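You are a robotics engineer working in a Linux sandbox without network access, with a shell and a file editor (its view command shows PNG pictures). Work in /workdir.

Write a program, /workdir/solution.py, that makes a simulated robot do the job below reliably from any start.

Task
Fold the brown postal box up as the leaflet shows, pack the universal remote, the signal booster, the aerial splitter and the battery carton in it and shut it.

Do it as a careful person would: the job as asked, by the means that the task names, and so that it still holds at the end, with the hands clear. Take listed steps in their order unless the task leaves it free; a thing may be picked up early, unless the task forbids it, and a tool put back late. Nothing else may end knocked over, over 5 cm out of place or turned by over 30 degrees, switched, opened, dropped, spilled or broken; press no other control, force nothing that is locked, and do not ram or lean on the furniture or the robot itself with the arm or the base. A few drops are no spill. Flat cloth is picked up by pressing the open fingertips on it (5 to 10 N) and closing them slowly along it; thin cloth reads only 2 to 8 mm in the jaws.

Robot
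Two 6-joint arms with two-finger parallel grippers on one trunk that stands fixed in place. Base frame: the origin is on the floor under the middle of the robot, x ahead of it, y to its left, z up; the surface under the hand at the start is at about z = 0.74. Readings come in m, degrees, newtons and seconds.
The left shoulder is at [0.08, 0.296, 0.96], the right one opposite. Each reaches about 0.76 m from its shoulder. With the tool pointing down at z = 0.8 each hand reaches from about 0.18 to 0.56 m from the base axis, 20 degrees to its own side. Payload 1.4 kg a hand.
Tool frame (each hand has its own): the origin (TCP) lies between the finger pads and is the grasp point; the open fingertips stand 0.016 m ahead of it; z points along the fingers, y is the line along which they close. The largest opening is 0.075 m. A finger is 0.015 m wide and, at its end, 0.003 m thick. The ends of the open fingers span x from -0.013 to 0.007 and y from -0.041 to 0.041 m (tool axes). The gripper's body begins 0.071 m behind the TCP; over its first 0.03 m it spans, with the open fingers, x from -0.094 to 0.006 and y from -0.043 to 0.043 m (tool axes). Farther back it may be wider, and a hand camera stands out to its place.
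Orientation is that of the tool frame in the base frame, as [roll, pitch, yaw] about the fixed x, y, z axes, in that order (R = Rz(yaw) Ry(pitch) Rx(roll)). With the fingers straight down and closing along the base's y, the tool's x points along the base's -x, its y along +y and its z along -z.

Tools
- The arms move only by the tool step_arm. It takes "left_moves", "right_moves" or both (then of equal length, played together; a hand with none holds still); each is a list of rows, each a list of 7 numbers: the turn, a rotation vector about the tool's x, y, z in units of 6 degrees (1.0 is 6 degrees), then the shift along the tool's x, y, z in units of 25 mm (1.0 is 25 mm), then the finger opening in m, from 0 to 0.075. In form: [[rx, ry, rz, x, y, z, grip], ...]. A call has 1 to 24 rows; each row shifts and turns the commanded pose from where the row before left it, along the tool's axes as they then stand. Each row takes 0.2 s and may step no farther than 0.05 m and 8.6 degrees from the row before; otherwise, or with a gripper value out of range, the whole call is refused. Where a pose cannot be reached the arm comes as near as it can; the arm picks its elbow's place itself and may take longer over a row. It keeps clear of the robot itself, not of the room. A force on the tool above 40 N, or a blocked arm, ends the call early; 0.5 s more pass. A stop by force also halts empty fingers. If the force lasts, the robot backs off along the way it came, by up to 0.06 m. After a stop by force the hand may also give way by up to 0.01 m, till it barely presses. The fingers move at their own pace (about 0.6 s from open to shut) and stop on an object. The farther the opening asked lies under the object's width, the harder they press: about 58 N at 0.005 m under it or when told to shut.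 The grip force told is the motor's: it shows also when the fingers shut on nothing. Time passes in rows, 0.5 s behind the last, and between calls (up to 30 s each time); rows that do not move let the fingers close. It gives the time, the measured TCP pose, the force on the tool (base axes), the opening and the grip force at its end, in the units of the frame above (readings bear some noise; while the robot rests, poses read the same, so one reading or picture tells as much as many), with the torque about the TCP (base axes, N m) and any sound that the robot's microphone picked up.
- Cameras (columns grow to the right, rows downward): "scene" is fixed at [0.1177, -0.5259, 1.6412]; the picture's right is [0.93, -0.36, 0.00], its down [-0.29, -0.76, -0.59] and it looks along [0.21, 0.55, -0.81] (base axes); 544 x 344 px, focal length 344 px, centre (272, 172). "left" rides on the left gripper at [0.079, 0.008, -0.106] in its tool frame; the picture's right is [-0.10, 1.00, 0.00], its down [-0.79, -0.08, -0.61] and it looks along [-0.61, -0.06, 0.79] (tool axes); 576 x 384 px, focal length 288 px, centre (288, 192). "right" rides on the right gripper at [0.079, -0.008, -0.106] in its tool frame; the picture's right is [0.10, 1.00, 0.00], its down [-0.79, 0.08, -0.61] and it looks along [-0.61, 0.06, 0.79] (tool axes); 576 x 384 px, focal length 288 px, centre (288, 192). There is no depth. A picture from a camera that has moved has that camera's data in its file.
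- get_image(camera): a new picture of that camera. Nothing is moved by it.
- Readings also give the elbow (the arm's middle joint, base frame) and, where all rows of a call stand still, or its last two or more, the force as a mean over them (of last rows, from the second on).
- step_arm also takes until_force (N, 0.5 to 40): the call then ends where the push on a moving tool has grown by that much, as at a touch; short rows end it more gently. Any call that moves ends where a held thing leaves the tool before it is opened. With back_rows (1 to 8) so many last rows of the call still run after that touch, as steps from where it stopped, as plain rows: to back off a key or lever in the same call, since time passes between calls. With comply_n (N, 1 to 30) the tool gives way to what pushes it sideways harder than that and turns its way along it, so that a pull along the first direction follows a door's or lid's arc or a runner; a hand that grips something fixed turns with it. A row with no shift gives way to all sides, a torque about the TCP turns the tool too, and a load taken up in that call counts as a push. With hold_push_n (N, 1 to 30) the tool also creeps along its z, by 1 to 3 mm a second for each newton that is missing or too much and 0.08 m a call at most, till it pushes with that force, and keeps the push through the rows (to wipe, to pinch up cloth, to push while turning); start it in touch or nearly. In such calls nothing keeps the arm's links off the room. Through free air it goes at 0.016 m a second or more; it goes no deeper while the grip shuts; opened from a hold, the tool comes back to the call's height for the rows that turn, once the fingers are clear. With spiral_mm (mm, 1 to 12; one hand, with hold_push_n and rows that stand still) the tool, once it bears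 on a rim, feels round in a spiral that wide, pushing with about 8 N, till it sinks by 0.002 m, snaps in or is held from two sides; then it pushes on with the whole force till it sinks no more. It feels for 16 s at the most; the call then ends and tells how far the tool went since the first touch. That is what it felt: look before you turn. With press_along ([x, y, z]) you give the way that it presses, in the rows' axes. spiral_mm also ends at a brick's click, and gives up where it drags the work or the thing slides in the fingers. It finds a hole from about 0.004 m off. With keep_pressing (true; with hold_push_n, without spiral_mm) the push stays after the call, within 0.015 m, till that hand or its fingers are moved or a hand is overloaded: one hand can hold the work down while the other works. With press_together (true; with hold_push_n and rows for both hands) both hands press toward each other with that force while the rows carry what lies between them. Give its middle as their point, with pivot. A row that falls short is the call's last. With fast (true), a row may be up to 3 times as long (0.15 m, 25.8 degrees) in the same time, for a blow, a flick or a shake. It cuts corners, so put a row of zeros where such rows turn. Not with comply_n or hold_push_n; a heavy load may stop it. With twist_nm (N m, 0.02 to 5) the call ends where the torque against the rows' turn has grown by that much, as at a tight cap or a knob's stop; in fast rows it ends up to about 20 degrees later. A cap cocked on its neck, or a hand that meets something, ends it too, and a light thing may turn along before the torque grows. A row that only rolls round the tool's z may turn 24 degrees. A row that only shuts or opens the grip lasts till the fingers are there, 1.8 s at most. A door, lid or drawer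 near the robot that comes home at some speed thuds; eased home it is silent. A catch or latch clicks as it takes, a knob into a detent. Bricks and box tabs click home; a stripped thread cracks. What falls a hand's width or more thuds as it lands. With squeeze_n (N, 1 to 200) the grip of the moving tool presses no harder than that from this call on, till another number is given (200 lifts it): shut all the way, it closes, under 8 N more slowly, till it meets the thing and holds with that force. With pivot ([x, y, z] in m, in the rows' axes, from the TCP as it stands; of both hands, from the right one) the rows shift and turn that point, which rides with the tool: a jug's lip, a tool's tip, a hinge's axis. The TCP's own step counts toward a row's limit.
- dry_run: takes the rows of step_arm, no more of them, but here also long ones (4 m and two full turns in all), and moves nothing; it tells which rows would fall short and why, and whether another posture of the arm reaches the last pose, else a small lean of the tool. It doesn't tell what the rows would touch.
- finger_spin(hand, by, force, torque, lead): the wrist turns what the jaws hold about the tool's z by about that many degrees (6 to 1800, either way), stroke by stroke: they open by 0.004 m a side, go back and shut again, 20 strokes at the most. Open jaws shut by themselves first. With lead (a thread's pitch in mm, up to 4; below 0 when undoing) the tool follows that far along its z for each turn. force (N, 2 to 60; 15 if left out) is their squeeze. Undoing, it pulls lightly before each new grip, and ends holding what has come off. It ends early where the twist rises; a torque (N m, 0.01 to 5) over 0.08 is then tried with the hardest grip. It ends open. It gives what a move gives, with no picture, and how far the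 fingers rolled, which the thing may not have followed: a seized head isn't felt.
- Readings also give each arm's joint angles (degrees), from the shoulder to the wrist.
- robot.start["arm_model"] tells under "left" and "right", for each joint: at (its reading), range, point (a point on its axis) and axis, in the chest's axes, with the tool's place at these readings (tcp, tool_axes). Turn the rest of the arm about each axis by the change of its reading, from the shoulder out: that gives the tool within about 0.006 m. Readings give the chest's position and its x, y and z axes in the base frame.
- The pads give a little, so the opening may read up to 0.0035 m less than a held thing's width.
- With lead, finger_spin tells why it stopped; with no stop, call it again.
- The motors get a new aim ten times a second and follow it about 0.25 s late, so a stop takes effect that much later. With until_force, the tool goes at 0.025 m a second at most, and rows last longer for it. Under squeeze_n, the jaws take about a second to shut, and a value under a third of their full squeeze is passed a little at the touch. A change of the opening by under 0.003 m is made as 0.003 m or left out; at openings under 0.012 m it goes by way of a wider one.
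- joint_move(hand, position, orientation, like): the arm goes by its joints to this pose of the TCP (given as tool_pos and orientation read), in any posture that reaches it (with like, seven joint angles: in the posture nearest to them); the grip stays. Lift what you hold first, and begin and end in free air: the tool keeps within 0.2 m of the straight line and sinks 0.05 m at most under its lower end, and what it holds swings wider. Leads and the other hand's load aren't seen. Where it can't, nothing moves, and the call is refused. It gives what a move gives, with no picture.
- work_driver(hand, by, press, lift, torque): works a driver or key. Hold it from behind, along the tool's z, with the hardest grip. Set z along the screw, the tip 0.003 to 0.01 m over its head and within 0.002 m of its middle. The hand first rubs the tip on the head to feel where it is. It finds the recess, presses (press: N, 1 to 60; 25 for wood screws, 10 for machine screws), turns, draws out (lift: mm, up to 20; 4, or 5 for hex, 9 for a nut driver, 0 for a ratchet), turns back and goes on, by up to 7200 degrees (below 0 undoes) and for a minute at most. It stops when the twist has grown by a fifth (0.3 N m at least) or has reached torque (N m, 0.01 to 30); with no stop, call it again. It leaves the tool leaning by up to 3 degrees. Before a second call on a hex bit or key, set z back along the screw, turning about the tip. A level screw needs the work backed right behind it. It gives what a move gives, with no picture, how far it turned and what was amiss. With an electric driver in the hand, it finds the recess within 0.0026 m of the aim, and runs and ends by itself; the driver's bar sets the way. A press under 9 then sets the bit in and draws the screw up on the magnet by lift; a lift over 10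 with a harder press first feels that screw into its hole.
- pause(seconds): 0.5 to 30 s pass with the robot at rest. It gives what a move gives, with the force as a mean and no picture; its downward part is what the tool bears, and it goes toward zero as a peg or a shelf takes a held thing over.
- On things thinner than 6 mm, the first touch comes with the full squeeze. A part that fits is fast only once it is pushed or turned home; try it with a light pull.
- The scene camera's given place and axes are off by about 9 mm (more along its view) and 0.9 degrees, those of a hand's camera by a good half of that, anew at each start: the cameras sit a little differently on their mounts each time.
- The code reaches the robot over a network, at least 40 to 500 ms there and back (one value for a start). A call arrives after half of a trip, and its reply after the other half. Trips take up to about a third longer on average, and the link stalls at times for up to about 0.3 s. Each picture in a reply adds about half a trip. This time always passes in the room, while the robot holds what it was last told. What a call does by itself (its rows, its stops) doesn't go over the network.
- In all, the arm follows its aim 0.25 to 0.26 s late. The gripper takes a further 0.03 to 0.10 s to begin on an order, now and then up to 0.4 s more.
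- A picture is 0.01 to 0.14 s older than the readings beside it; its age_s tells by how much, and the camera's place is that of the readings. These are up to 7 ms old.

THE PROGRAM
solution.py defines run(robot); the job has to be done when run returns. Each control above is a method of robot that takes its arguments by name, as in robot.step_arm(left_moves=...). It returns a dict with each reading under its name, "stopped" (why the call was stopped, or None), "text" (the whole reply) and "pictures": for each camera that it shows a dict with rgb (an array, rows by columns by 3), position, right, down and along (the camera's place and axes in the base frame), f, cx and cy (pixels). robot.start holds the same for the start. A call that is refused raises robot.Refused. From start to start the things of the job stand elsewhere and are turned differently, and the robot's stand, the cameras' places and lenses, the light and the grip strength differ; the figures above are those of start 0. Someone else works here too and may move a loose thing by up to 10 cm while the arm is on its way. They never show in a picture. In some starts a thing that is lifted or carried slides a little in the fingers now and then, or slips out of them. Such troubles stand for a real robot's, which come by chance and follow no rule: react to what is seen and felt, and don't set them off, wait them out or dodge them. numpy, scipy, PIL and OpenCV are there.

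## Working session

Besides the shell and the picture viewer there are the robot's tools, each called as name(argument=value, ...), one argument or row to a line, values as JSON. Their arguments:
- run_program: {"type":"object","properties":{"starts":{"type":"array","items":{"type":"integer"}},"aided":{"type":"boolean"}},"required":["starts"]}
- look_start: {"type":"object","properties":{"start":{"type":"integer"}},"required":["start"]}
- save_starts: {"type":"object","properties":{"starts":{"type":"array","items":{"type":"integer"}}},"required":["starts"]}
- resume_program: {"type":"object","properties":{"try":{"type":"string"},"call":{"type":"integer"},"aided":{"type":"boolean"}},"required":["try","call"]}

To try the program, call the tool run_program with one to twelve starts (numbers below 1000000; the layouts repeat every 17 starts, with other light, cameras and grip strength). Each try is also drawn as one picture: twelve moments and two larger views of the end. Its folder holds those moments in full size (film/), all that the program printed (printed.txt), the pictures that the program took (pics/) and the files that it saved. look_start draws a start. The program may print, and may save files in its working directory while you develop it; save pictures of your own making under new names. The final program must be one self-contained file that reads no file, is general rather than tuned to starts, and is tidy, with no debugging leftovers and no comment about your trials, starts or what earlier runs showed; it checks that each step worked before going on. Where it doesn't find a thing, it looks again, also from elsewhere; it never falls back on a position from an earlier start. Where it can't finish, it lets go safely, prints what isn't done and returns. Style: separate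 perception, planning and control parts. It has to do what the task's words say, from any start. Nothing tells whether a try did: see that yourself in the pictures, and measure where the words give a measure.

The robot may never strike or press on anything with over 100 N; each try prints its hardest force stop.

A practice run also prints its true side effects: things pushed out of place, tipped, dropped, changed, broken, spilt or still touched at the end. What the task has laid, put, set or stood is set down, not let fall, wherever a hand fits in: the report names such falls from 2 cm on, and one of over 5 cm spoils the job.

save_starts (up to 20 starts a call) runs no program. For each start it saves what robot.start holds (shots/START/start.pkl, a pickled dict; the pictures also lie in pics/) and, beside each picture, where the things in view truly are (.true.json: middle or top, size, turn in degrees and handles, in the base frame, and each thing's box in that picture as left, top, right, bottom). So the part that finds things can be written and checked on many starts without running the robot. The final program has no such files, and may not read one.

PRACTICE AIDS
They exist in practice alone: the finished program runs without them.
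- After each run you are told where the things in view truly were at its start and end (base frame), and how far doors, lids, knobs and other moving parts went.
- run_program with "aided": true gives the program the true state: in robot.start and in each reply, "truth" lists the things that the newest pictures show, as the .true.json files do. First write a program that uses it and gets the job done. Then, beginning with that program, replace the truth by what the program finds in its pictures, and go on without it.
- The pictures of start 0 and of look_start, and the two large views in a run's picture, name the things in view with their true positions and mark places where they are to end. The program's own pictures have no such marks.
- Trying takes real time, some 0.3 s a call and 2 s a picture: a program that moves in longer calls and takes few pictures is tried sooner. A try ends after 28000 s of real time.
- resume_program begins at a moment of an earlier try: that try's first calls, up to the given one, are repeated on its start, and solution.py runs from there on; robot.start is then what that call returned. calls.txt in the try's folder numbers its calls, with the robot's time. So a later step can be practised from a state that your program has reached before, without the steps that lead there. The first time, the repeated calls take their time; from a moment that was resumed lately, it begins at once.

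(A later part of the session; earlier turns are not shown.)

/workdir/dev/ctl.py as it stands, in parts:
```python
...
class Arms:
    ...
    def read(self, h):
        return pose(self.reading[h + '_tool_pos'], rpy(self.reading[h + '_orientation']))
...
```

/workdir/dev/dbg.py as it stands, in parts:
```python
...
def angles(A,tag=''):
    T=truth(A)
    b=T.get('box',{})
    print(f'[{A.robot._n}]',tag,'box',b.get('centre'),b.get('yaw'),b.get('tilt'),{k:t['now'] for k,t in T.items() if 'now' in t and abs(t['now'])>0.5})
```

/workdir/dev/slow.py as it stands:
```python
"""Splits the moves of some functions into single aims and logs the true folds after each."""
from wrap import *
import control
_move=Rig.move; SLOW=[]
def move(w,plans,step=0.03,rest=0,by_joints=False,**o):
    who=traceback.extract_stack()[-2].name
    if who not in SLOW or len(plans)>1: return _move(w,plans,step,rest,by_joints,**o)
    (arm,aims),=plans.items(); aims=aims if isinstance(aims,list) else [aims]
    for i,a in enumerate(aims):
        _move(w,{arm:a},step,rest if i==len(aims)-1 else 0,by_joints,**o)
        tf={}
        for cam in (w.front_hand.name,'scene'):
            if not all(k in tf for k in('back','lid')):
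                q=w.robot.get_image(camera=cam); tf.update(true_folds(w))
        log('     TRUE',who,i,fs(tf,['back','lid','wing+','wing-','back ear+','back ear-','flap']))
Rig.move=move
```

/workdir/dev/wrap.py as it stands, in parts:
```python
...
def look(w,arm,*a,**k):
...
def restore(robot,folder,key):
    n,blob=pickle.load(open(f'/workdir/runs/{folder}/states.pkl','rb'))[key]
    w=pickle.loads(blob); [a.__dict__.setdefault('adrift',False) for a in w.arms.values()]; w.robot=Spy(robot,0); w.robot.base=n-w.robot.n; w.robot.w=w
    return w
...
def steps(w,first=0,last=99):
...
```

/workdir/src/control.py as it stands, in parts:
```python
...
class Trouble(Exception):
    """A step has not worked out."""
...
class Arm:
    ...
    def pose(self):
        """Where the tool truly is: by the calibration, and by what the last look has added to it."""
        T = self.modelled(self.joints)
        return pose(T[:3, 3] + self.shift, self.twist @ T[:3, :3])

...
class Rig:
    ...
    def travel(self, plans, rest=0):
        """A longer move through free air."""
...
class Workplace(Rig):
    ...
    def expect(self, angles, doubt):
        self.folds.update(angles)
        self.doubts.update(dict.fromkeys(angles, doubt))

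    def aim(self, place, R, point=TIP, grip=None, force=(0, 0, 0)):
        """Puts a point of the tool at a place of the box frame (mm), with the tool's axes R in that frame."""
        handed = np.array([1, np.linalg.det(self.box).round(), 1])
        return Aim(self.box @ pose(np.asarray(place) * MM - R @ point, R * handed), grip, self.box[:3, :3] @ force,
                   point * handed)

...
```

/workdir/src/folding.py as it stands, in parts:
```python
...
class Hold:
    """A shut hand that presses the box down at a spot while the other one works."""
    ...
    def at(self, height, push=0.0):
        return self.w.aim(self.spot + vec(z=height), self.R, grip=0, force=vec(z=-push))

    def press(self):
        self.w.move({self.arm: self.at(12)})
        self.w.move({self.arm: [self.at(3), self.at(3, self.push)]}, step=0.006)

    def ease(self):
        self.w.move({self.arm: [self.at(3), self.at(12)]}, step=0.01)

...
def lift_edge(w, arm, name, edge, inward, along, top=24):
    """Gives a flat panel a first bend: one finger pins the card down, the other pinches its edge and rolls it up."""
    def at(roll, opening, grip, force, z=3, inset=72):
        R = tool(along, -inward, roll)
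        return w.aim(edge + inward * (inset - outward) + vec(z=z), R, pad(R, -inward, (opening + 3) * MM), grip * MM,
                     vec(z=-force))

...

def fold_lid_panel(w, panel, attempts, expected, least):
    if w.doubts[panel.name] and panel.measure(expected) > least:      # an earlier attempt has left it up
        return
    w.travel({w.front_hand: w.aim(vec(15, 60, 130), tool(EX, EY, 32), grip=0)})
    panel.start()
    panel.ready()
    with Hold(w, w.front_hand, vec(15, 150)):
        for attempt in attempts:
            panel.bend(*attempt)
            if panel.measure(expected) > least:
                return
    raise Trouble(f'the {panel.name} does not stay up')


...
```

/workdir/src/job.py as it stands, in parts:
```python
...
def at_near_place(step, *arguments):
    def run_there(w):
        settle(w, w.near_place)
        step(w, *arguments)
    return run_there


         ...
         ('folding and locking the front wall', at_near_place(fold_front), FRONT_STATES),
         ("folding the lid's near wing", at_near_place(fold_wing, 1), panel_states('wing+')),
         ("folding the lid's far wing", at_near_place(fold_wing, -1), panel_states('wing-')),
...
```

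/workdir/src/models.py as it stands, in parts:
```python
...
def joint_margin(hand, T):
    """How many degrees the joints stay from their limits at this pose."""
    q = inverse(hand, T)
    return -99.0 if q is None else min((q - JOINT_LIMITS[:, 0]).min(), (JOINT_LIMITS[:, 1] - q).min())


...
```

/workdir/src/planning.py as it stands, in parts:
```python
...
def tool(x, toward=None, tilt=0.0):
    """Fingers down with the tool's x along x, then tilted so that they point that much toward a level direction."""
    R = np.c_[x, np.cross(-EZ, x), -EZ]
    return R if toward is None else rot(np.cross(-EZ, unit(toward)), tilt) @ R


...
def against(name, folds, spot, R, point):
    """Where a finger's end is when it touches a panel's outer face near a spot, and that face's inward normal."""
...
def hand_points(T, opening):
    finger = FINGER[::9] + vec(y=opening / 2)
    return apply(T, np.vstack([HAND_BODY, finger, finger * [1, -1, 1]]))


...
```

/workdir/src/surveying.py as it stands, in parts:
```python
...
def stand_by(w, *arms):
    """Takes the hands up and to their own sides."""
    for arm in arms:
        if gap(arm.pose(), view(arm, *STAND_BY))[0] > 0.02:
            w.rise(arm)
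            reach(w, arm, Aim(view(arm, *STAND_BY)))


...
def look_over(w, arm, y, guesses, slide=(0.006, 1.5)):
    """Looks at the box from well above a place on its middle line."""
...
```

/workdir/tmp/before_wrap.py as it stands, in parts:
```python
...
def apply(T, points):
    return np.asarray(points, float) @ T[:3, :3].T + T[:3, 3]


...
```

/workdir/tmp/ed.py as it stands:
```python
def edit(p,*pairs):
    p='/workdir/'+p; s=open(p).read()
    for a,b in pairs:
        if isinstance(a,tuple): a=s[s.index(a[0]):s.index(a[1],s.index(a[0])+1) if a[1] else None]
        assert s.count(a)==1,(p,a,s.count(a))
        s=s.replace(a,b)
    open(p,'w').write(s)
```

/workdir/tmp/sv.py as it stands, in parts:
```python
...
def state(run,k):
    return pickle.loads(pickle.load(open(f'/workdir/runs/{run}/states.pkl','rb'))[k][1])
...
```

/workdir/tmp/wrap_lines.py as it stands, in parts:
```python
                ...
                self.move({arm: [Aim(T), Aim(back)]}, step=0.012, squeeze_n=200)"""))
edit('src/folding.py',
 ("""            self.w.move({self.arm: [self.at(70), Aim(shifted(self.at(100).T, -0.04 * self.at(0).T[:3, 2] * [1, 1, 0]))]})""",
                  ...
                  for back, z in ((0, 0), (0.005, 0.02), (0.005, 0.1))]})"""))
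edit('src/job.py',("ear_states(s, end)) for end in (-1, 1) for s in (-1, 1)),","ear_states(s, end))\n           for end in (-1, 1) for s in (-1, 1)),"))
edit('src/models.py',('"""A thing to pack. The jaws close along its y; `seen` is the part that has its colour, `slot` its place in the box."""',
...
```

```bash
cd /workdir && cat tmp/ed.py
python - <<'E'
import sys; sys.path.insert(0,'tmp')
s=open('src/folding.py').read()
new='''def under_lid(w, back, lid, spot):
    """The lid hand's shut fingers on the outer face of the lid or its flap, for these fold angles."""
    R = tool(EX, -EY, 45)
    place, normal = against('flap' if spot > 284 else 'lid', {**w.folds, 'back': back, 'lid': lid}, (0, spot), R, TIP)
    return w.aim(place, R, grip=0, force=normal)


def rim_hold(w):
    return Hold(w, w.front_hand, vec(0, -79.5, 49), tilt=42, push=14)


BACK_STATES = [dict(back=back, lid=lid, flap=14) for back, lid in ((42, 14), (30, 14), (15, 8), (0, 0))]


def raise_back(w):
    """Gets a fingertip under the flap's end and sweeps the lid up till the back wall stands against its ears."""
    arm, rim, R = w.lid_hand, rim_hold(w), tool(EX, -EY, 45)
    if w.folds['flap'] <= 8:
        lift_edge(w, arm, 'flap', vec(15, 325), -EY, EX, top=33)
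    w.travel({arm: w.aim(vec(0, 355, 50), R, grip=0), rim.arm: rim.at(50)}, rest=2)
    w.look(rim.arm)
    rim.press()
    w.move({arm: w.aim(vec(0, 350, 8), R)}, rest=2)
    w.look(arm)
    rows = ((8, 5, 305), (18, 12, 303), (30, 20, 300), (42, 29, 292), (52, 34, 255), (64, 35, 220), (76, 36, 195),
            (86, 37, 185), (90, 42, 185))
    way = [under_lid(w, *row) for row in rows]
    w.move({arm: [w.aim(vec(0, 340, 2), R), w.aim(vec(0, 312, 2), R)] + way}, step=0.02, rest=8)
    w.move({arm: [under_lid(w, *row) for row in ((70, 28, 205), (55, 20, 250), (38, 10, 310))] +
            [w.aim(vec(0, 290, 150), R)]}, step=0.025)
    rim.ease()
    w.move({rim.arm: rim.at(70)})
    stand_by(w, arm)
    w.expect(BACK_STATES[0], 8)
    look_over(w, rim.arm, 40, BACK_STATES)
    if w.folds['back'] < 28:
        raise Trouble('the back wall has not come up')


def lay_lid(w):
    """The back wall springs half open by itself. The lid is laid on the table, to have its own panels folded there."""
    def astride_crease(tilt, up=0.0, push=0.0):
        R = tool(EX, EY, tilt)
        return w.aim(vec(15, 50, 3 + up), R, pad(R, EY), OPEN, vec(z=-push))

    arm = w.front_hand
    w.travel({arm: astride_crease(22, 85)}, rest=2)
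    w.look(arm)
    w.move({arm: [astride_crease(26, 12), astride_crease(26), astride_crease(26, 0, 8)]}, step=0.012)
    w.move({arm: [astride_crease(tilt, 0, 12) for tilt in np.linspace(22, -2, 6)]}, rest=2)
    with Hold(w, w.lid_hand, vec(15, 255), tilt=20, push=8):
        w.move({arm: astride_crease(-2, 0, 12)}, rest=14)
    w.move({arm: [astride_crease(0), astride_crease(0, 15), astride_crease(10, 100)]}, step=0.02)
    stand_by(w, arm)
    w.expect({'back': 3, 'lid': 3}, 4)
    look_over(w, w.lid_hand, 150, BACK_STATES)
    if w.folds['back'] + w.folds['lid'] > 20:
        raise Trouble('the lid does not lie down')


def fold_lid_panel('''
assert s.count('def fold_lid_panel(')==1
s=s.replace('def fold_lid_panel(',new)
open('src/folding.py','w').write(s)
s=open('src/job.py').read()
s=s.replace("""         ("folding the lid's near wing\"""","""         ('raising the back wall', at_near_place(raise_back), BACK_STATES),
         ('laying the lid down', lay_lid, BACK_STATES),
         ("folding the lid's near wing\"""")
open('src/job.py','w').write(s)
E
cat > solution.py <<'E'
import sys; sys.path.insert(0,'/workdir/dev')
from slow import *
def run(robot):
    SLOW.extend(['raise_back','lay_lid']); job.ATTEMPTS=1
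    steps(restore(robot,'121_start232',9),9,10)
E
cat > tmp/chk7.py <<'E'
import sys; sys.path.insert(0,'/workdir/tmp')
from sv import *
import folding
for s in (230,231,232,234):
    w=state(f'121_start{s}',9); w.folds['flap']=14
    out=[]
    R=tool(EX,-EY,45)
    for a in [w.aim(vec(0,355,50),R),w.aim(vec(0,340,2),R)]+[under_lid(w,*r) for r in ((8,5,305),(18,12,303),(30,20,300),(42,29,292),(52,34,255),(64,35,220),(76,36,195),(86,37,185),(90,42,185),(70,28,205),(55,20,250),(38,10,310))]+[w.aim(vec(0,290,150),R)]:
        out.append((*(apply(inv(w.box),apply(a.T,TIP))[1:]/MM).round().astype(int),round(joint_margin(w.lid_hand.name,a.T))))
    print(s,[tuple(int(v) for v in o) for o in out])
# hand body against the front wall for the straddle
for tilt in (0,10,20,26,30,35):
    R=tool(EX,EY,tilt); T=pose(vec(15,50,3)*MM-R@pad(R,EY),R)
    P=hand_points(T,OPEN)/MM
    print(tilt,'lowest over front wall',P[(P[:,1]<-70),2].min() if (P[:,1]<-70).any() else None,'over sides',P[np.abs(P[:,0])>95,2].min() if (np.abs(P[:,0])>95).any() else None, 'upper tip',(apply(T,pad(R,-EY))/MM).round())
E
python tmp/chk7.py
```

```text
def edit(p,*pairs):
    p='/workdir/'+p; s=open(p).read()
    for a,b in pairs:
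        if isinstance(a,tuple): a=s[s.index(a[0]):s.index(a[1],s.index(a[0])+1) if a[1] else None]
        assert s.count(a)==1,(p,a,s.count(a))
        s=s.replace(a,b)
    open(p,'w').write(s)
230 [(355, 50, 27), (340, 2, 37), (305, 39, 39), (281, 100, 33), (233, 156, 30), (172, 187, 35), (124, 164, 45), (92, 134, 46), (72, 110, 47), (57, 97, 47), (46, 92, 48), (91, 122, 46), (145, 156, 44), (239, 167, 27), (290, 150, 22)]
231 [(355, 50, 24), (340, 2, 34), (305, 39, 35), (281, 100, 30), (233, 156, 27), (172, 187, 31), (124, 164, 43), (92, 134, 45), (72, 110, 46), (57, 97, 47), (46, 92, 47), (91, 122, 45), (145, 156, 42), (239, 167, 24), (290, 150, 19)]
232 [(355, 50, 26), (340, 2, 36), (305, 39, 37), (281, 100, 32), (233, 156, 29), (172, 187, 34), (124, 164, 44), (92, 134, 45), (72, 110, 46), (57, 97, 47), (46, 92, 47), (91, 122, 46), (145, 156, 44), (239, 167, 26), (290, 150, 21)]
234 [(355, 50, 22), (340, 2, 32), (305, 39, 33), (281, 100, 28), (233, 156, 26), (172, 187, 30), (124, 164, 41), (92, 134, 45), (72, 110, 46), (57, 97, 46), (46, 92, 47), (91, 122, 45), (145, 156, 40), (239, 167, 23), (290, 150, 17)]
0 lowest over front wall None over sides 119.0 upper tip [ 15. 125.   3.]
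10 lowest over front wall None over sides 119.40830157025277 upper tip [ 15. 124.  16.]
20 lowest over front wall None over sides 116.27959580273624 upper tip [ 15. 120.  29.]
26 lowest over front wall None over sides 112.73974870556684 upper tip [ 15. 117.  36.]
30 lowest over front wall None over sides 109.7089468389949 upper tip [ 15. 115.  40.]
35 lowest over front wall 181.37078265729986 over sides 105.19134259191112 upper tip [ 15. 111.  46.]
```

```bash
cd /workdir && python - <<'E'
import sys; sys.path.insert(0,'tmp')
from ed import edit
edit('src/folding.py',("astride_crease(22, 85)","astride_crease(36, 70)"),("[astride_crease(26, 12), astride_crease(26), astride_crease(26, 0, 8)]","[astride_crease(36, 12), astride_crease(36), astride_crease(36, 0, 8)]"),("np.linspace(22, -2, 6)","np.linspace(30, -2, 7)"))
E
```

```text
(no output)
```

resume_program(
  try="121_start232",
  call=256,
  aided=true,
)

```text
start 232: the program ran to its end; ended at 521 s after 110 calls; force stops 0; side effects: none; picture: runs/122_start232/film.png
truly, at the start (base frame, m): brown postal box middle [0.387, -0.045, 0.741], turned 169.0 degrees; universal remote middle [0.417, 0.315, 0.749], turned 64.0 degrees; brown postal box inside top [0.387, -0.047, 0.743], turned 169.0 degrees; aerial splitter middle [0.513, -0.398, 0.748], turned 40.0 degrees; battery carton middle [0.239, 0.331, 0.748], turned 75.0 degrees; brown postal box right front ear middle [0.284, 0.084, 0.741], turned to -0.0 degrees (shut 90.0, open 0.0); brown postal box wall top middle [0.412, 0.086, 0.741], turned to -0.0 degrees (shut 90.0, open 0.0); brown postal box front wall middle [0.407, 0.059, 0.741], turned to -0.0 degrees (shut 90.0, open 0.0); brown postal box inner wall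 middle [0.418, 0.113, 0.741], turned to -0.0 degrees (shut 90.0, open 0.0); brown postal box lid middle [0.348, -0.249, 0.741], turned to 0.0 degrees (shut 90.0, open 0.0); brown postal box back wall middle [0.367, -0.15, 0.741], turned to -0.0 degrees (shut 90.0, open 0.0); brown postal box right side middle [0.263, -0.022, 0.741], turned to 0.0 degrees (shut 90.0, open 0.0); brown postal box right lid wing middle [0.234, -0.23, 0.741], turned to 0.0 degrees (shut 90.0, open 0.0); brown postal box right back ear middle [0.244, -0.126, 0.741], turned to 0.0 degrees (shut 90.0, open 0.0); brown postal box lid flap middle [0.33, -0.344, 0.741], turned to 0.0 degrees (shut 90.0, open 0.0); brown postal box left lid wing middle [0.462, -0.274, 0.741], turned to 0.0 degrees (shut 90.0, open 0.0)
truly, at the end (base frame, m): brown postal box middle [0.393, 0.118, 0.741], turned 165.0 degrees; universal remote middle [0.417, 0.315, 0.749], turned 64.0 degrees; brown postal box inside top [0.393, 0.116, 0.743], turned 165.0 degrees; signal booster middle [0.233, -0.449, 0.751], turned -36.0 degrees; aerial splitter middle [0.513, -0.398, 0.748], turned 40.0 degrees; battery carton middle [0.239, 0.331, 0.748], turned 75.0 degrees; brown postal box lid flap middle [0.331, -0.116, 0.876], turned to 45.9 degrees (shut 90.0, open 0.0); brown postal box wall top middle [0.414, 0.194, 0.79], turned to 92.0 degrees (shut 90.0, open 0.0); brown postal box front wall middle [0.415, 0.197, 0.766], turned to 89.4 degrees (shut 90.0, open 0.0); brown postal box inner wall middle [0.413, 0.19, 0.766], turned to 87.2 degrees (shut 90.0, open 0.0); brown postal box lid middle [0.345, -0.062, 0.804], turned to 30.7 degrees (shut 90.0, open 0.0); brown postal box left lid wing middle [0.457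, -0.094, 0.806], turned to 0.1 degrees (shut 90.0, open 0.0); brown postal box right back ear middle [0.301, 0.06, 0.766], turned to 88.0 degrees (shut 90.0, open 0.0); brown postal box right lid wing middle [0.233, -0.034, 0.806], turned to 0.1 degrees (shut 90.0, open 0.0); brown postal box left side middle [0.492, 0.091, 0.766], turned to 89.5 degrees (shut 90.0, open 0.0); brown postal box back wall middle [0.366, 0.016, 0.747], turned to 12.3 degrees (shut 90.0, open 0.0)
truly, parts that move: brown postal box right front ear turns from 90 (shut) to 0 (open) degrees: -0 at the start, -63.2 to 161.6 on the way, 89.6 at the end; brown postal box wall top turns from 90 (shut) to 0 (open) degrees: -0 at the start, -0 to 98 on the way, 92 at the end; brown postal box front wall turns from 90 (shut) to 0 (open) degrees: -0 at the start, -0.1 to 90.5 on the way, 89.4 at the end; brown postal box inner wall turns from 90 (shut) to 0 (open) degrees: -0 at the start, -0 to 109.9 on the way, 87.2 at the end; brown postal box lid turns from 90 (shut) to 0 (open) degrees: 0 at the start, 0 to 72.1 on the way, 30.7 at the end; brown postal box back wall turns from 90 (shut) to 0 (open) degrees: -0 at the start, -0 to 67.5 on the way, 12.3 at the end; brown postal box right side turns from 90 (shut) to 0 (open) degrees: 0 at the start, 0 to 156.2 on the way, 89.7 at the end; brown postal box right lid wing turns from 90 (shut) to 0 (open) degrees: 0 at the start, 0 to 0.1 on the way, 0.1 at the end
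FAILED 10 ['[364] laying the lid down: the lid does not lie down']
```

```bash
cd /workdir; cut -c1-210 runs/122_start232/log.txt
```

```text
  [257] t423 raise_back/lift_edge 4  r p[ 379.4 -257.    88.1] F[-3. -0. -0.] o75.2   
  [258] t424 raise_back/lift_edge 4  r p[ 383.3 -256.6   30.4] F[-0.  0.  2.] o75.2   
  [259] LOOK r sup 113 ag 0 shift [0.4 0.4 0.2] dbox [1.3 0.7] boxerr [-1.2 -0.2] -0.1 | true bear+=88 bear-=88 fear+=90 rim=92 side+=90 front=89 | off {'back ear+': 94}
  [260] t426 raise_back/lift_edge 3  r p[ 381.4 -257.1   23.9] F[1. 1. 2.] o75.2   
  [261] LOOK r sup 112 ag 0 shift [-0.2  0.5 -0.1] dbox [0.5 0.4] boxerr [-0.7  0.2] -0.0 | true bear+=88 bear-=88 fear+=90 rim=92 side+=90 front=89 | off {'back ear+': 94}
  [262] t428 raise_back/lift_edge 7  r p[ 380.9 -259.7   14.8] F[ 1.  5. 25.] o74.4   
  [263] t429 raise_back/lift_edge 2  r p[ 378.4 -260.9   13.3] F[-0.  8. 29.] o74.4   
  [264] t431 raise_back/lift_edge 8  r p[ 380.3 -254.8   17.8] F[ 1. -4. 26.] o66.8 G9   
  [265] t434 raise_back/lift_edge 8  r p[ 378.5 -237.5   23.3] F[ 2. -1. 16.] o42.0 G4   
  [266] t437 raise_back/lift_edge 8  r p[ 380.6 -212.9   47.6] F[-4. -2.  1.] o75.2   
  [267] LOOK r sup 89 ag 0 shift [-0.1 -0.3  0.4] dbox [  0.5 -12.9] boxerr [0.6 1.4] -0.0 | true flap=26 bear+=88 bear-=87 side+=90 fear+=90 side-=89 rim=92 | off {'back ear+': 94}
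  [268] t440 carry_out/raise_back 13  l p[400.2 133.8 109. ] F[-4.  0.  0.] o0.0 r p[ 396.8 -324.7   59.1] F[1. 0. 0.] o0.0   
  [269] LOOK l sup 164 ag 0 shift [ 0.  -0.8  2.1] dbox [ 0.6 -1.1] boxerr [1.2 0.2] 0.2 | true rim=92 flap=26 front=89 inner=87 fear+=90 fear-=90 side+=90 side-=89 bear+=88 | off {'back ear+': 94}
  [270] t442 raise_back/press 2  l p[399.3 135.3  71.4] F[-0. -0.  2.] o0.0   
  [271] t444 raise_back/press 7  l p[400.8 135.2  57.7] F[-1. -1. 12.] o0.0   
  [272] t445 carry_out/raise_back 4  r p[ 395.3 -318.1   18.3] F[-4.  2.  2.] o0.0   
     TRUE raise_back 0 flap=26 bear+=88 bear-=87
  [275] LOOK r sup 146 ag 7 shift [0.1 0.3 1.1] dbox [0.7 0.6] boxerr [1.8 0.8] 0.5 | true rim=92 front=89 inner=87 flap=26 fear-=90 side+=90 side-=89 bear+=88 bear-=87 | off {'rim': 87, 'back ear+': 94}
  [276] t446 carry_out/raise_back 1  r p[ 396.2 -308.3   11.9] F[-2. -2.  3.] o0.0   
     TRUE raise_back 0 flap=26 bear+=88
  [279] t448 carry_out/raise_back 2  r p[ 396.4 -284.4   12.4] F[-0. -8.  6.] o0.0   
     TRUE raise_back 1 flap=26 bear+=88
  [282] t449 carry_out/raise_back 3  r p[ 399.3 -270.8   54.3] F[ 4. -4. -2.] o0.0   
     TRUE raise_back 2 flap=31 lid=5 bear+=88
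  [285] t451 carry_out/raise_back 4  r p[ 400.1 -243.6  112. ] F[ 0. -2. -2.] o0.0   
     TRUE raise_back 3 flap=32 lid=11 bear+=88
  [288] t453 carry_out/raise_back 4  r p[ 399.6 -197.9  165.5] F[ 1. -2. -2.] o0.0   
     TRUE raise_back 4 flap=30 lid=14 bear+=88
  [291] t454 carry_out/raise_back 4  r p[ 395.8 -136.1  199.4] F[ 0. -2. -2.] o0.0   
     TRUE raise_back 5 flap=27 lid=14 bear+=88
  [294] t456 carry_out/raise_back 3  r p[394.5 -85.2 183.3] F[-1. -2.  1.] o0.0   
     TRUE raise_back 6 flap=26 lid=49 back=40
  [296] t457 carry_out/raise_back 3  r p[394.4 -53.5 152.3] F[-2. -2.  2.] o0.0   
     TRUE raise_back 7 lid=49 flap=26 back=52
  [298] t458 carry_out/raise_back 2  r p[391.1 -32.9 127.6] F[-2. -2.  3.] o0.0   
     TRUE raise_back 8 lid=53 flap=26 back=63 bear+=88 bear-=88
  [300] t460 carry_out/raise_back 1  r p[391.6 -17.2 116.5] F[-0. -1.  4.] o0.0   
     TRUE raise_back 9 lid=67 back=64 flap=26 bear+=88 bear-=88
  [302] t462 carry_out/raise_back 9  r p[391.9  -6.4 110.9] F[-4. -3.  1.] o0.0   
     TRUE raise_back 10 lid=72 back=68 flap=26 bear+=88 bear-=88
  [304] t463 carry_out/raise_back 3  r p[399.6 -51.2 134.2] F[ 4.  1. -1.] o0.0   
     TRUE raise_back 0 lid=54 flap=26 back=52 bear-=88 bear+=88
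  [306] t465 carry_out/raise_back 3  r p[ 400.7 -104.2  165.5] F[ 0.  0. -2.] o0.0   
     TRUE raise_back 1 flap=26 lid=42 back=38
  [308] t466 carry_out/raise_back 4  r p[ 401.3 -195.9  182.2] F[-4.  2.  0.] o0.0   
     TRUE raise_back 2 flap=26 lid=34 bear+=88
  [311] t468 carry_out/raise_back 3  r p[ 400.1 -253.3  162.6] F[-2.  2. -1.] o0.0   
     TRUE raise_back 3 flap=26 lid=34 bear+=88 bear-=88
  [314] t469 raise_back/ease 4  l p[400.4 132.9  67.3] F[ 1. -0. -3.] o0.0   
  [315] t470 carry_out/raise_back 2  l p[402.4 131.3 126.4] F[-0.  0. -2.] o0.0   
     TRUE raise_back 0 flap=26 lid=34 bear+=88
  [318] t471 stand_by/rise 1  r p[ 398.  -253.1  162. ] F[ 2. -1.  0.] o0.0   
  [319] t473 stand_by/reach 6  r p[ 303.9 -343.3  198.6] F[ 3. -1.  0.] o0.0   
  [320] t476 raise_back/look_over 9  l p[298.3  -4.2 225.5] F[-3.  4. -2.] o75.2   
  [321] LOOK l sup 274 ag 0 shift [-0.1  0.1  0.9] dbox [-4.9 -0.8] boxerr [-3.1 -0.1] 0.2 | true flap=26 lid=34 bear+=88 side+=90 rim=92 back=30 inner=87 front=89 bear-=88 | off {'back ear+': 94, 'rim': 86}
  [322] t477 stand_by/rise 1  l p[298.7  -6.2 228.2] F[-3.  5. -2.] o75.2   
  [323] t480 stand_by/reach 10  l p[297.9 351.5 204.8] F[ 3. -0.  0.] o75.2   
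== [323] t480 9 raising the back wall: box(396,44,-91) flap=26 lid=34 back=30 bear+=88 bear-=88 fear+=90 rim=92 side+=90 front=89 side-=90 inner=87 fear-=90
  [324] t483 carry_out/lay_lid 13  l p[386.3 -30.  110.4] F[-4.  2.  1.] o75.2   
  [325] LOOK l sup 65 ag 0 shift [ 1.  -0.2  1.6] dbox [ 2.7 -0.5] boxerr [-0.3 -0.6] 0.4 | true lid=34 back=30 bear+=88 bear-=88 side+=90 flap=26 side-=90 rim=92 | off {'back ear+': 94, 'rim': 86}
  [326] t485 carry_out/lay_lid 6  l p[384.2 -30.3  52.8] F[-1. -0.  1.] o75.2   
     TRUE lay_lid 0 back=30 bear+=88 bear-=88 lid=34
  [328] t486 carry_out/lay_lid 2  l p[384.5 -31.8  40.7] F[-2.  2.  2.] o75.2   
     TRUE lay_lid 1 back=30 bear+=88 bear-=88 lid=34
  [330] t488 carry_out/lay_lid 2  l p[385.  -31.7  38.8] F[ 1. -0.  9.] o74.4   
     TRUE lay_lid 2 back=30 bear+=88 bear-=88 lid=34
  [332] t488 carry_out/lay_lid 1  l p[384.2 -35.2  36.1] F[-1.  3. 12.] o74.4   
     TRUE lay_lid 0 back=30 bear+=88 bear-=88 lid=34
  [334] t489 carry_out/lay_lid 1  l p[383.8 -38.5  34.1] F[-2.  3. 11.] o74.4   
     TRUE lay_lid 1 back=30 bear+=88 bear-=88 lid=34
  [336] t490 carry_out/lay_lid 1  l p[383.9 -41.3  31.2] F[-2.  3. 12.] o74.8   
     TRUE lay_lid 2 back=30 bear+=88 bear-=88 lid=34
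  [338] t491 carry_out/lay_lid 1  l p[383.8 -44.5  28.6] F[-2.  4. 11.] o74.8   
     TRUE lay_lid 3 back=25 bear+=88 bear-=88 lid=34
  [340] t492 carry_out/lay_lid 1  l p[384.  -46.9  25.6] F[-2.  2. 10.] o75.2   
     TRUE lay_lid 4 back=16 bear+=88 bear-=88 lid=33
  [342] t493 carry_out/lay_lid 1  l p[383.6 -49.   22.4] F[-2.  2. 12.] o75.2   
     TRUE lay_lid 5 back=7 bear+=88 bear-=88 lid=32
  [344] t494 carry_out/lay_lid 3  l p[383.3 -51.3  20.2] F[-2.  7. 12.] o74.8   
     TRUE lay_lid 6 back=2 bear+=88 bear-=88 lid=31
  [346] t496 lay_lid/__enter__ 5  r p[ 380.6 -216.3   90. ] F[-2. -1.  2.] o0.0   
  [347] t498 __enter__/press 3  r p[ 380.2 -225.7   27.3] F[ -0. -13.   8.] o0.0   
  [348] t499 __enter__/press 4  r p[ 380.6 -230.1   14.9] F[  1. -13.  15.] o0.0   
  [349] t503 carry_out/lay_lid 15  l p[383.  -49.2  20.4] F[ 2.  3. 13.] o74.4   
     TRUE lay_lid 0 back=3 flap=82 bear+=88 lid=16 bear-=88
  [351] t504 __exit__/ease 2  r p[ 381.3 -228.6   21.2] F[ -2. -10.   1.] o0.0   
  [352] t505 lay_lid/__exit__ 4  r p[ 389.7 -224.4  113.6] F[-0.  1. -2.] o0.0   
  [353] t506 carry_out/lay_lid 1  l p[383.4 -48.3  22.6] F[ 5. -4.  1.] o75.2   
     TRUE lay_lid 0 flap=46 back=1 bear+=88 bear-=88 lid=31
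  [355] t507 carry_out/lay_lid 1  l p[383.3 -48.   32.9] F[ 2. -3. -2.] o75.2   
     TRUE lay_lid 1 flap=46 back=6 bear+=88 bear-=88 lid=30
  [357] t509 carry_out/lay_lid 5  l p[384.5 -44.7 125.5] F[ 3. -5.  0.] o75.2   
     TRUE lay_lid 2 flap=46 lid=30 bear+=88 back=6 bear-=88
  [359] t510 stand_by/rise 1  l p[384.3 -44.7 127.9] F[-4.  2. -2.] o75.2   
  [360] t513 stand_by/reach 12  l p[302.  352.9 202.5] F[2. 0. 0.] o75.2   
  [361] t515 lay_lid/look_over 8  r p[295.2 -92.4 218.4] F[-0. -1. -2.] o74.4   
  [362] LOOK r sup 207 ag 29 shift [ 1.  -5.6  1.8] dbox [  5.1 -57.6] boxerr [-7.7 10.1] -0.2 | true flap=46 lid=31 fear+=90 rim=92 bear+=88 back=12 front=89 inner=87 | off {'flap': 14, 'rim': 86, 'back ear+':
  [363] t517 stand_by/rise 1  r p[294.3 -91.9 217.5] F[3. 2. 1.] o74.4   
  [364] t519 stand_by/reach 7  r p[ 298.  -342.8  198.9] F[ 3. -0.  1.] o74.4   
TROUBLE laying the lid down: the lid does not lie down []
  [365] t520 free_hands/withdraw 3  l p[300.4 354.2 202. ] F[2. 0. 0.] o75.2 r p[ 298.9 -344.5  198.6] F[3. 0. 2.] o74.4   
  [366] t521 free_hands/rise 1  l p[300.5 353.8 202. ] F[ 1.  1. -1.] o75.2 r p[ 298.1 -343.1  198.2] F[ 3. -2.  0.] o74.4   
== [366] t521 10 laying the lid down: box(389,102,-105) flap=46 lid=31 back=12 bear+=88 bear-=87 fear+=90 rim=92 side+=90 front=89 side-=90 inner=87 fear-=90
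```

View /workdir/runs/122_start232/film.png

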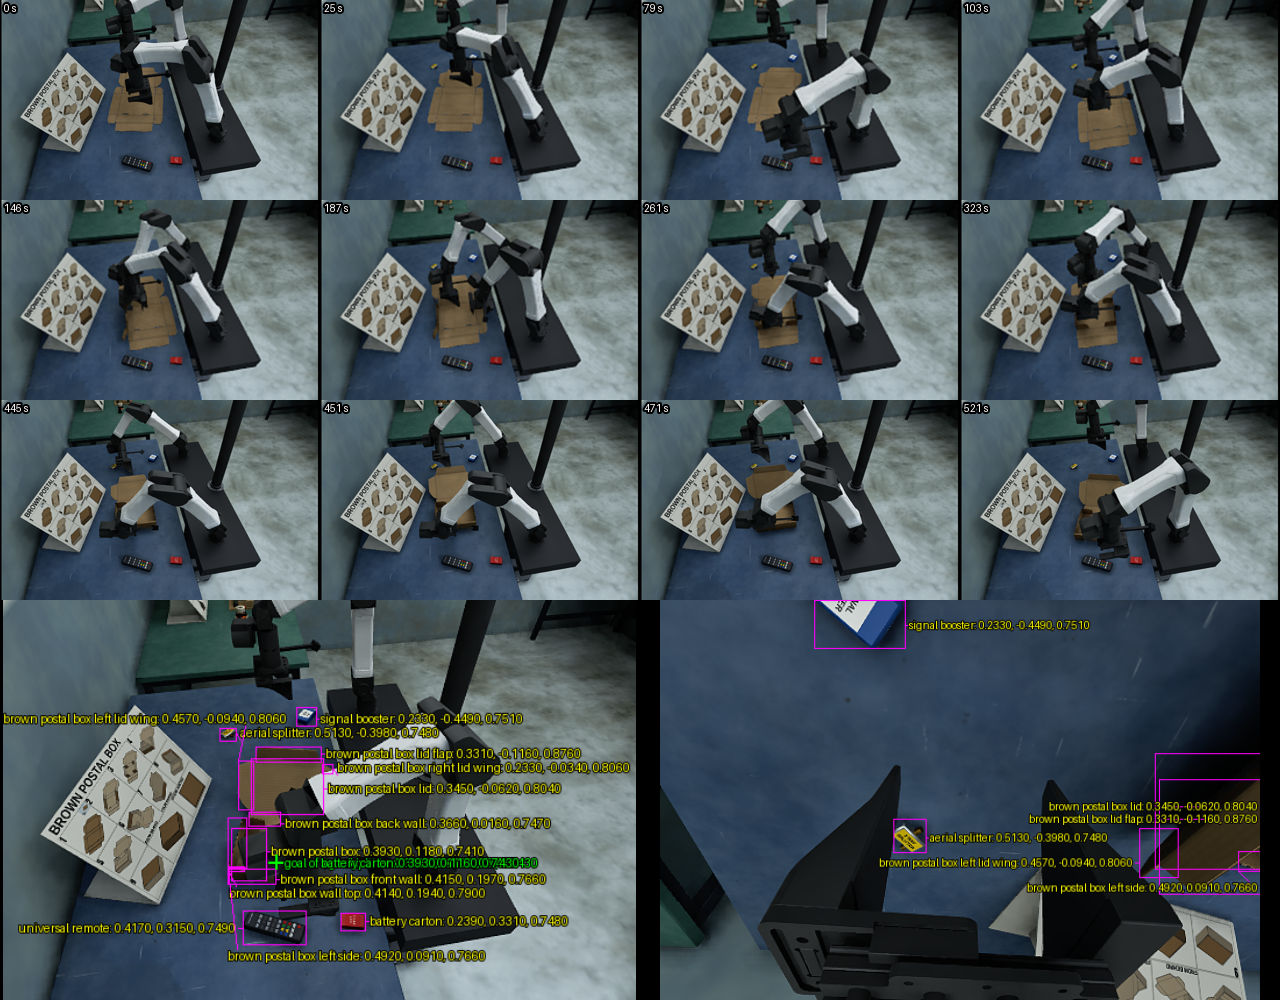

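```bash
cd /workdir
python - <<'E'
import sys; sys.path.insert(0,'tmp')
from ed import edit
edit('src/folding.py',
(("def under_lid(","def rim_hold("),'''def under_lid(w, back, lid, spot, push=1.0):
    """The lid hand's shut fingers on the outer face of the back wall, the lid or its flap, for these fold angles."""
    R, name = tool(EX, -EY, 45), 'flap' if spot > 284 else 'lid' if spot > 131 else 'back'
    place, normal = against(name, {**w.folds, 'back': back, 'lid': lid}, (0, spot), R, TIP)
    return w.aim(place, R, grip=0, force=normal * push)


'''),
("tilt=42, push=14)\n\n\nBACK","tilt=42, push=20)\n\n\nBACK"),
("top=33)\n    w.travel({arm: w.aim(vec(0, 355","top=28)\n    w.travel({arm: w.aim(vec(0, 355"),
(("    rows = ((8, 5, 305)","    rim.ease()"),'''    rows = ((6, 6, 305), (15, 15, 303), (25, 25, 300), (36, 36, 292), (42, 40, 255), (45, 37, 205), (50, 32, 160, 2),
            (56, 26, 135, 4), (64, 22, 122, 6), (78, 22, 122, 8), (90, 22, 122, 10))
    way = [under_lid(w, *row) for row in rows]
    w.move({arm: [w.aim(vec(0, 340, 2), R), w.aim(vec(0, 312, 2), R)] + way}, step=0.02, rest=8)
    w.move({arm: [under_lid(w, 65, 20, 122), w.aim(vec(0, 140, 45), R), w.aim(vec(0, 280, 150), R)]}, step=0.025)
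'''),
("""    with Hold(w, w.lid_hand, vec(15, 255), tilt=20, push=8):""","""    w.travel({w.lid_hand: w.aim(vec(15, 245, 170), tool(EX, -EY, 20), grip=0)})
    with Hold(w, w.lid_hand, vec(15, 245), tilt=20, push=8):"""),
("rest=14)\n    w.move({arm: [astride_crease(0)","rest=23)\n    w.move({arm: [astride_crease(0)"),
("np.linspace(30, -2, 7)","np.linspace(30, -4, 7)"),("astride_crease(-2, 0, 12)","astride_crease(-4, 0, 12)"),
("[dict(back=back, lid=lid, flap=14) for back, lid in ((42, 14), (30, 14), (15, 8), (0, 0))]","[dict(back=back, lid=lid) for back, lid in ((44, 20), (30, 28), (20, 18), (8, 8), (0, 0))]"),
("{'back': 3, 'lid': 3}, 4","{'back': 8, 'lid': 8}, 4"),("w.folds['lid'] > 20:\n        raise Trouble('the lid does not lie","w.folds['lid'] > 30:\n        raise Trouble('the lid does not lie"))
E
python -c "
import sys; sys.path.insert(0,'src'); import job"
```

```text
(no output)
```

resume_program(
  try="121_start232",
  call=256,
  aided=true,
)

```text
start 232: the program ran to its end; ended at 461 s after 33 calls; force stops 1, the hardest at 40 N; side effects: none; picture: runs/123_start232/film.png
truly, at the start (base frame, m): brown postal box middle [0.387, -0.045, 0.741], turned 169.0 degrees; universal remote middle [0.417, 0.315, 0.749], turned 64.0 degrees; brown postal box inside top [0.387, -0.047, 0.743], turned 169.0 degrees; aerial splitter middle [0.513, -0.398, 0.748], turned 40.0 degrees; battery carton middle [0.239, 0.331, 0.748], turned 75.0 degrees; brown postal box right front ear middle [0.284, 0.084, 0.741], turned to -0.0 degrees (shut 90.0, open 0.0); brown postal box wall top middle [0.412, 0.086, 0.741], turned to -0.0 degrees (shut 90.0, open 0.0); brown postal box front wall middle [0.407, 0.059, 0.741], turned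 to -0.0 degrees (shut 90.0, open 0.0); brown postal box inner wall middle [0.418, 0.113, 0.741], turned to -0.0 degrees (shut 90.0, open 0.0); brown postal box lid middle [0.348, -0.249, 0.741], turned to 0.0 degrees (shut 90.0, open 0.0); brown postal box back wall middle [0.367, -0.15, 0.741], turned to -0.0 degrees (shut 90.0, open 0.0); brown postal box right side middle [0.263, -0.022, 0.741], turned to 0.0 degrees (shut 90.0, open 0.0); brown postal box right lid wing middle [0.234, -0.23, 0.741], turned to 0.0 degrees (shut 90.0, open 0.0); brown postal box right back ear middle [0.244, -0.126, 0.741], turned to 0.0 degrees (shut 90.0, open 0.0); brown postal box lid flap middle [0.33, -0.344, 0.741], turned to 0.0 degrees (shut 90.0, open 0.0); brown postal box left lid wing middle [0.462, -0.274, 0.741], turned to 0.0 degrees (shut 90.0, open 0.0)
truly, at the end (base frame, m): brown postal box middle [0.401, 0.033, 0.742], turned 179.0 degrees; universal remote middle [0.417, 0.315, 0.749], turned 64.0 degrees; brown postal box inside top [0.401, 0.032, 0.743], turned 179.0 degrees; signal booster middle [0.233, -0.449, 0.751], turned -36.0 degrees; aerial splitter middle [0.513, -0.398, 0.748], turned 40.0 degrees; battery carton middle [0.239, 0.331, 0.748], turned 75.0 degrees; brown postal box lid flap middle [0.397, -0.269, 0.749], turned to 21.0 degrees (shut 90.0, open 0.0); brown postal box right lid wing middle [0.283, -0.175, 0.742], turned to 0.1 degrees (shut 90.0, open 0.0); brown postal box lid middle [0.399, -0.174, 0.741], turned to 0.0 degrees (shut 90.0, open 0.0); brown postal box wall top middle [0.402, 0.112, 0.79], turned to 92.0 degrees (shut 90.0, open 0.0); brown postal box front wall middle [0.402, 0.115, 0.766], turned to 89.4 degrees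 (shut 90.0, open 0.0); brown postal box inner wall middle [0.402, 0.108, 0.766], turned to 87.1 degrees (shut 90.0, open 0.0); brown postal box left lid wing middle [0.515, -0.178, 0.742], turned to 0.1 degrees (shut 90.0, open 0.0); brown postal box right back ear middle [0.326, -0.045, 0.766], turned to 88.4 degrees (shut 90.0, open 0.0); brown postal box back wall middle [0.4, -0.073, 0.742], turned to -0.0 degrees (shut 90.0, open 0.0); brown postal box right side middle [0.3, 0.035, 0.766], turned to 89.7 degrees (shut 90.0, open 0.0)
truly, parts that move: brown postal box right front ear turns from 90 (shut) to 0 (open) degrees: -0 at the start, -0 to -0 on the way, -0 at the end; brown postal box wall top turns from 90 (shut) to 0 (open) degrees: -0 at the start, -0 to 92 on the way, 92 at the end; brown postal box front wall turns from 90 (shut) to 0 (open) degrees: -0 at the start, -0 to 89.4 on the way, 89.4 at the end; brown postal box inner wall turns from 90 (shut) to 0 (open) degrees: -0 at the start, -0 to 87.1 on the way, 87.1 at the end; brown postal box lid turns from 90 (shut) to 0 (open) degrees: 0 at the start, 0 to 0 on the way, 0 at the end; brown postal box back wall turns from 90 (shut) to 0 (open) degrees: -0 at the start, -0 to -0 on the way, -0 at the end; brown postal box right side turns from 90 (shut) to 0 (open) degrees: 0 at the start, 0 to 89.7 on the way, 89.7 at the end; brown postal box right lid wing turns from 90 (shut) to 0 (open) degrees: 0 at the start, 0 to 0.1 on the way, 0.1 at the end
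FAILED 9 ['[279] raising the back wall: stopped in row 2 (right hand): the force on the tool passed its lim']
```

```bash
cd /workdir && cat > tmp/lg <<'E'
#!/bin/bash
# compact log: tmp/lg RUNDIR [regex]
sed -E 's/ ?(bear|fear|side)[+-]=[0-9]+//g; s/ (rim|inner|front)=[0-9]+//g; s/carry_out\///; s/\| off.*//; s/  +/ /g' /workdir/runs/$1/log.txt | grep -vE "stand_by|${2:-XXXX}" | cut -c1-170
E
chmod +x tmp/lg; tmp/lg $(ls runs | tail -1) lift_edge
```

```text
 [259] LOOK r sup 114 ag 0 shift [0.3 0.5 0.1] dbox [1. 0.9] boxerr [-1.5 -0. ] -0.1 | true 
 [261] LOOK r sup 113 ag 0 shift [-0.1 0.6 0.1] dbox [0.3 0.6] boxerr [-1.2 0.5] -0.1 | true 
 [267] LOOK r sup 78 ag 0 shift [0.3 0.3 0.2] dbox [0.4 0. ] boxerr [-0.8 0.6] 0.1 | true flap=21 
 [268] t439 raise_back 13 l p[400.8 120.4 109.6] F[-3. -0. 1.] o0.0 r p[ 398.4 -337.6 57.6] F[-4. 4. 2.] o0.0 
 [269] LOOK l sup 168 ag 0 shift [ 0.2 -0.7 2.1] dbox [ 1. -1.4] boxerr [ 0.2 -0.8] 0.5 | true flap=21 
 [270] t441 raise_back/press 2 l p[399. 121.3 71.2] F[-1. -0. 1.] o0.0 
 [271] t443 raise_back/press 9 l p[399.2 123.3 55.9] F[-2. -0. 17.] o0.0 
 [272] t444 raise_back 4 r p[ 398.2 -331.3 18.5] F[-1. 1. 2.] o0.0 
 TRUE raise_back 0 flap=21
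 [275] LOOK r sup 163 ag 3 shift [0.4 0.2 1.5] dbox [0.9 1. ] boxerr [1.1 0.2] 0.8 | true flap=21 
 [276] t446 raise_back 1 r p[ 397.4 -322.3 11.4] F[-3. -1. 4.] o0.0 
 TRUE raise_back 0 flap=21
 [279] t447 raise_back 2 r p[ 398. -311.6 14.7] F[-3. 2. 2.] o0.0 stopped in row 2 (right hand): the force on the tool passed its limit at 40 N (the readings are from aft
TROUBLE raising the back wall: stopped in row 2 (right hand): the force on the tool passed its limit at 40 N (the readings are from after the stop); the commanded pose is
 [280] t449 free_hands/withdraw 3 l p[399.5 121.4 58.8] F[-2. 1. 3.] o0.0 r p[ 396.9 -312.5 14.1] F[0. 0. 0.] o0.0 
 [281] t451 free_hands/withdraw 7 l p[402.1 162.6 99. ] F[ 0. -0. -1.] o0.0 
 [282] t453 free_hands/withdraw 7 r p[ 399.4 -356.8 51.4] F[ 2. -0. -2.] o0.0 
 [283] t454 free_hands/rise 4 l p[398.8 163.4 152.7] F[ 0. -0. -3.] o0.0 r p[ 400.7 -356.7 150.2] F[-0. -1. -1.] o0.0 
 [286] ANCHOR left [-0. -1.2 0.2]
 [289] ANCHOR right [ 0.6 0.4 -1.3]
== [289] t461 9 raising the back wall: box(391,30,-90) flap=21
```

```bash
cd /workdir && python - <<'E'
import sys; sys.path.insert(0,'tmp')
from ed import edit
edit('src/folding.py',("[w.aim(vec(0, 340, 2), R), w.aim(vec(0, 312, 2), R)]","[w.aim(vec(0, 340, 6), R), w.aim(vec(0, 316, 7), R)]"),("vec(0, 350, 8)","vec(0, 350, 12)"))
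E
```

```text
(no output)
```

resume_program(
  try="121_start232",
  call=256,
  aided=true,
)

```text
start 232: the program ran to its end; ended at 522 s after 110 calls; force stops 0; side effects: none; picture: runs/124_start232/film.png
truly, at the start (base frame, m): brown postal box middle [0.387, -0.045, 0.741], turned 169.0 degrees; universal remote middle [0.417, 0.315, 0.749], turned 64.0 degrees; brown postal box inside top [0.387, -0.047, 0.743], turned 169.0 degrees; aerial splitter middle [0.513, -0.398, 0.748], turned 40.0 degrees; battery carton middle [0.239, 0.331, 0.748], turned 75.0 degrees; brown postal box right front ear middle [0.284, 0.084, 0.741], turned to -0.0 degrees (shut 90.0, open 0.0); brown postal box wall top middle [0.412, 0.086, 0.741], turned to -0.0 degrees (shut 90.0, open 0.0); brown postal box front wall middle [0.407, 0.059, 0.741], turned to -0.0 degrees (shut 90.0, open 0.0); brown postal box inner wall middle [0.418, 0.113, 0.741], turned to -0.0 degrees (shut 90.0, open 0.0); brown postal box lid middle [0.348, -0.249, 0.741], turned to 0.0 degrees (shut 90.0, open 0.0); brown postal box back wall middle [0.367, -0.15, 0.741], turned to -0.0 degrees (shut 90.0, open 0.0); brown postal box right side middle [0.263, -0.022, 0.741], turned to 0.0 degrees (shut 90.0, open 0.0); brown postal box right lid wing middle [0.234, -0.23, 0.741], turned to 0.0 degrees (shut 90.0, open 0.0); brown postal box right back ear middle [0.244, -0.126, 0.741], turned to 0.0 degrees (shut 90.0, open 0.0); brown postal box lid flap middle [0.33, -0.344, 0.741], turned to 0.0 degrees (shut 90.0, open 0.0); brown postal box left lid wing middle [0.462, -0.274, 0.741], turned to 0.0 degrees (shut 90.0, open 0.0)
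truly, at the end (base frame, m): brown postal box middle [0.402, 0.032, 0.741], turned 179.0 degrees; universal remote middle [0.417, 0.315, 0.749], turned 64.0 degrees; brown postal box inside top [0.402, 0.031, 0.743], turned 179.0 degrees; signal booster middle [0.233, -0.449, 0.751], turned -36.0 degrees; aerial splitter middle [0.513, -0.398, 0.748], turned 40.0 degrees; battery carton middle [0.239, 0.331, 0.748], turned 75.0 degrees; brown postal box lid flap middle [0.399, -0.266, 0.78], turned to 22.3 degrees (shut 90.0, open 0.0); brown postal box right lid wing middle [0.284, -0.176, 0.758], turned to 0.1 degrees (shut 90.0, open 0.0); brown postal box lid middle [0.4, -0.174, 0.757], turned to 5.7 degrees (shut 90.0, open 0.0); brown postal box wall top middle [0.402, 0.111, 0.79], turned to 91.8 degrees (shut 90.0, open 0.0); brown postal box front wall middle [0.402, 0.114, 0.766], turned to 89.4 degrees (shut 90.0, open 0.0); brown postal box inner wall middle [0.402, 0.107, 0.766], turned to 87.3 degrees (shut 90.0, open 0.0); brown postal box left lid wing middle [0.516, -0.178, 0.758], turned to 0.1 degrees (shut 90.0, open 0.0); brown postal box right back ear middle [0.327, -0.046, 0.766], turned to 88.9 degrees (shut 90.0, open 0.0); brown postal box back wall middle [0.401, -0.074, 0.743], turned to 3.7 degrees (shut 90.0, open 0.0); brown postal box left back ear middle [0.475, -0.048, 0.766], turned to 87.7 degrees (shut 90.0, open 0.0)
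truly, parts that move: brown postal box right front ear turns from 90 (shut) to 0 (open) degrees: -0 at the start, -0 to -0 on the way, -0 at the end; brown postal box wall top turns from 90 (shut) to 0 (open) degrees: -0 at the start, -0 to 92 on the way, 91.8 at the end; brown postal box front wall turns from 90 (shut) to 0 (open) degrees: -0 at the start, -0 to 90.5 on the way, 89.4 at the end; brown postal box inner wall turns from 90 (shut) to 0 (open) degrees: -0 at the start, -0 to 87.3 on the way, 87.3 at the end; brown postal box lid turns from 90 (shut) to 0 (open) degrees: 0 at the start, 0 to 52.5 on the way, 5.7 at the end; brown postal box back wall turns from 90 (shut) to 0 (open) degrees: -0 at the start, -0 to 90.7 on the way, 3.7 at the end; brown postal box right side turns from 90 (shut) to 0 (open) degrees: 0 at the start, 0 to 89.7 on the way, 89.6 at the end; brown postal box right lid wing turns from 90 (shut) to 0 (open) degrees: 0 at the start, 0 to 0.1 on the way, 0.1 at the end
OK 10 [] flap=22 lid=6 back=4 bear+=89 bear-=88 rim=92 side+=90 front=89 side-=90 inner=87
```

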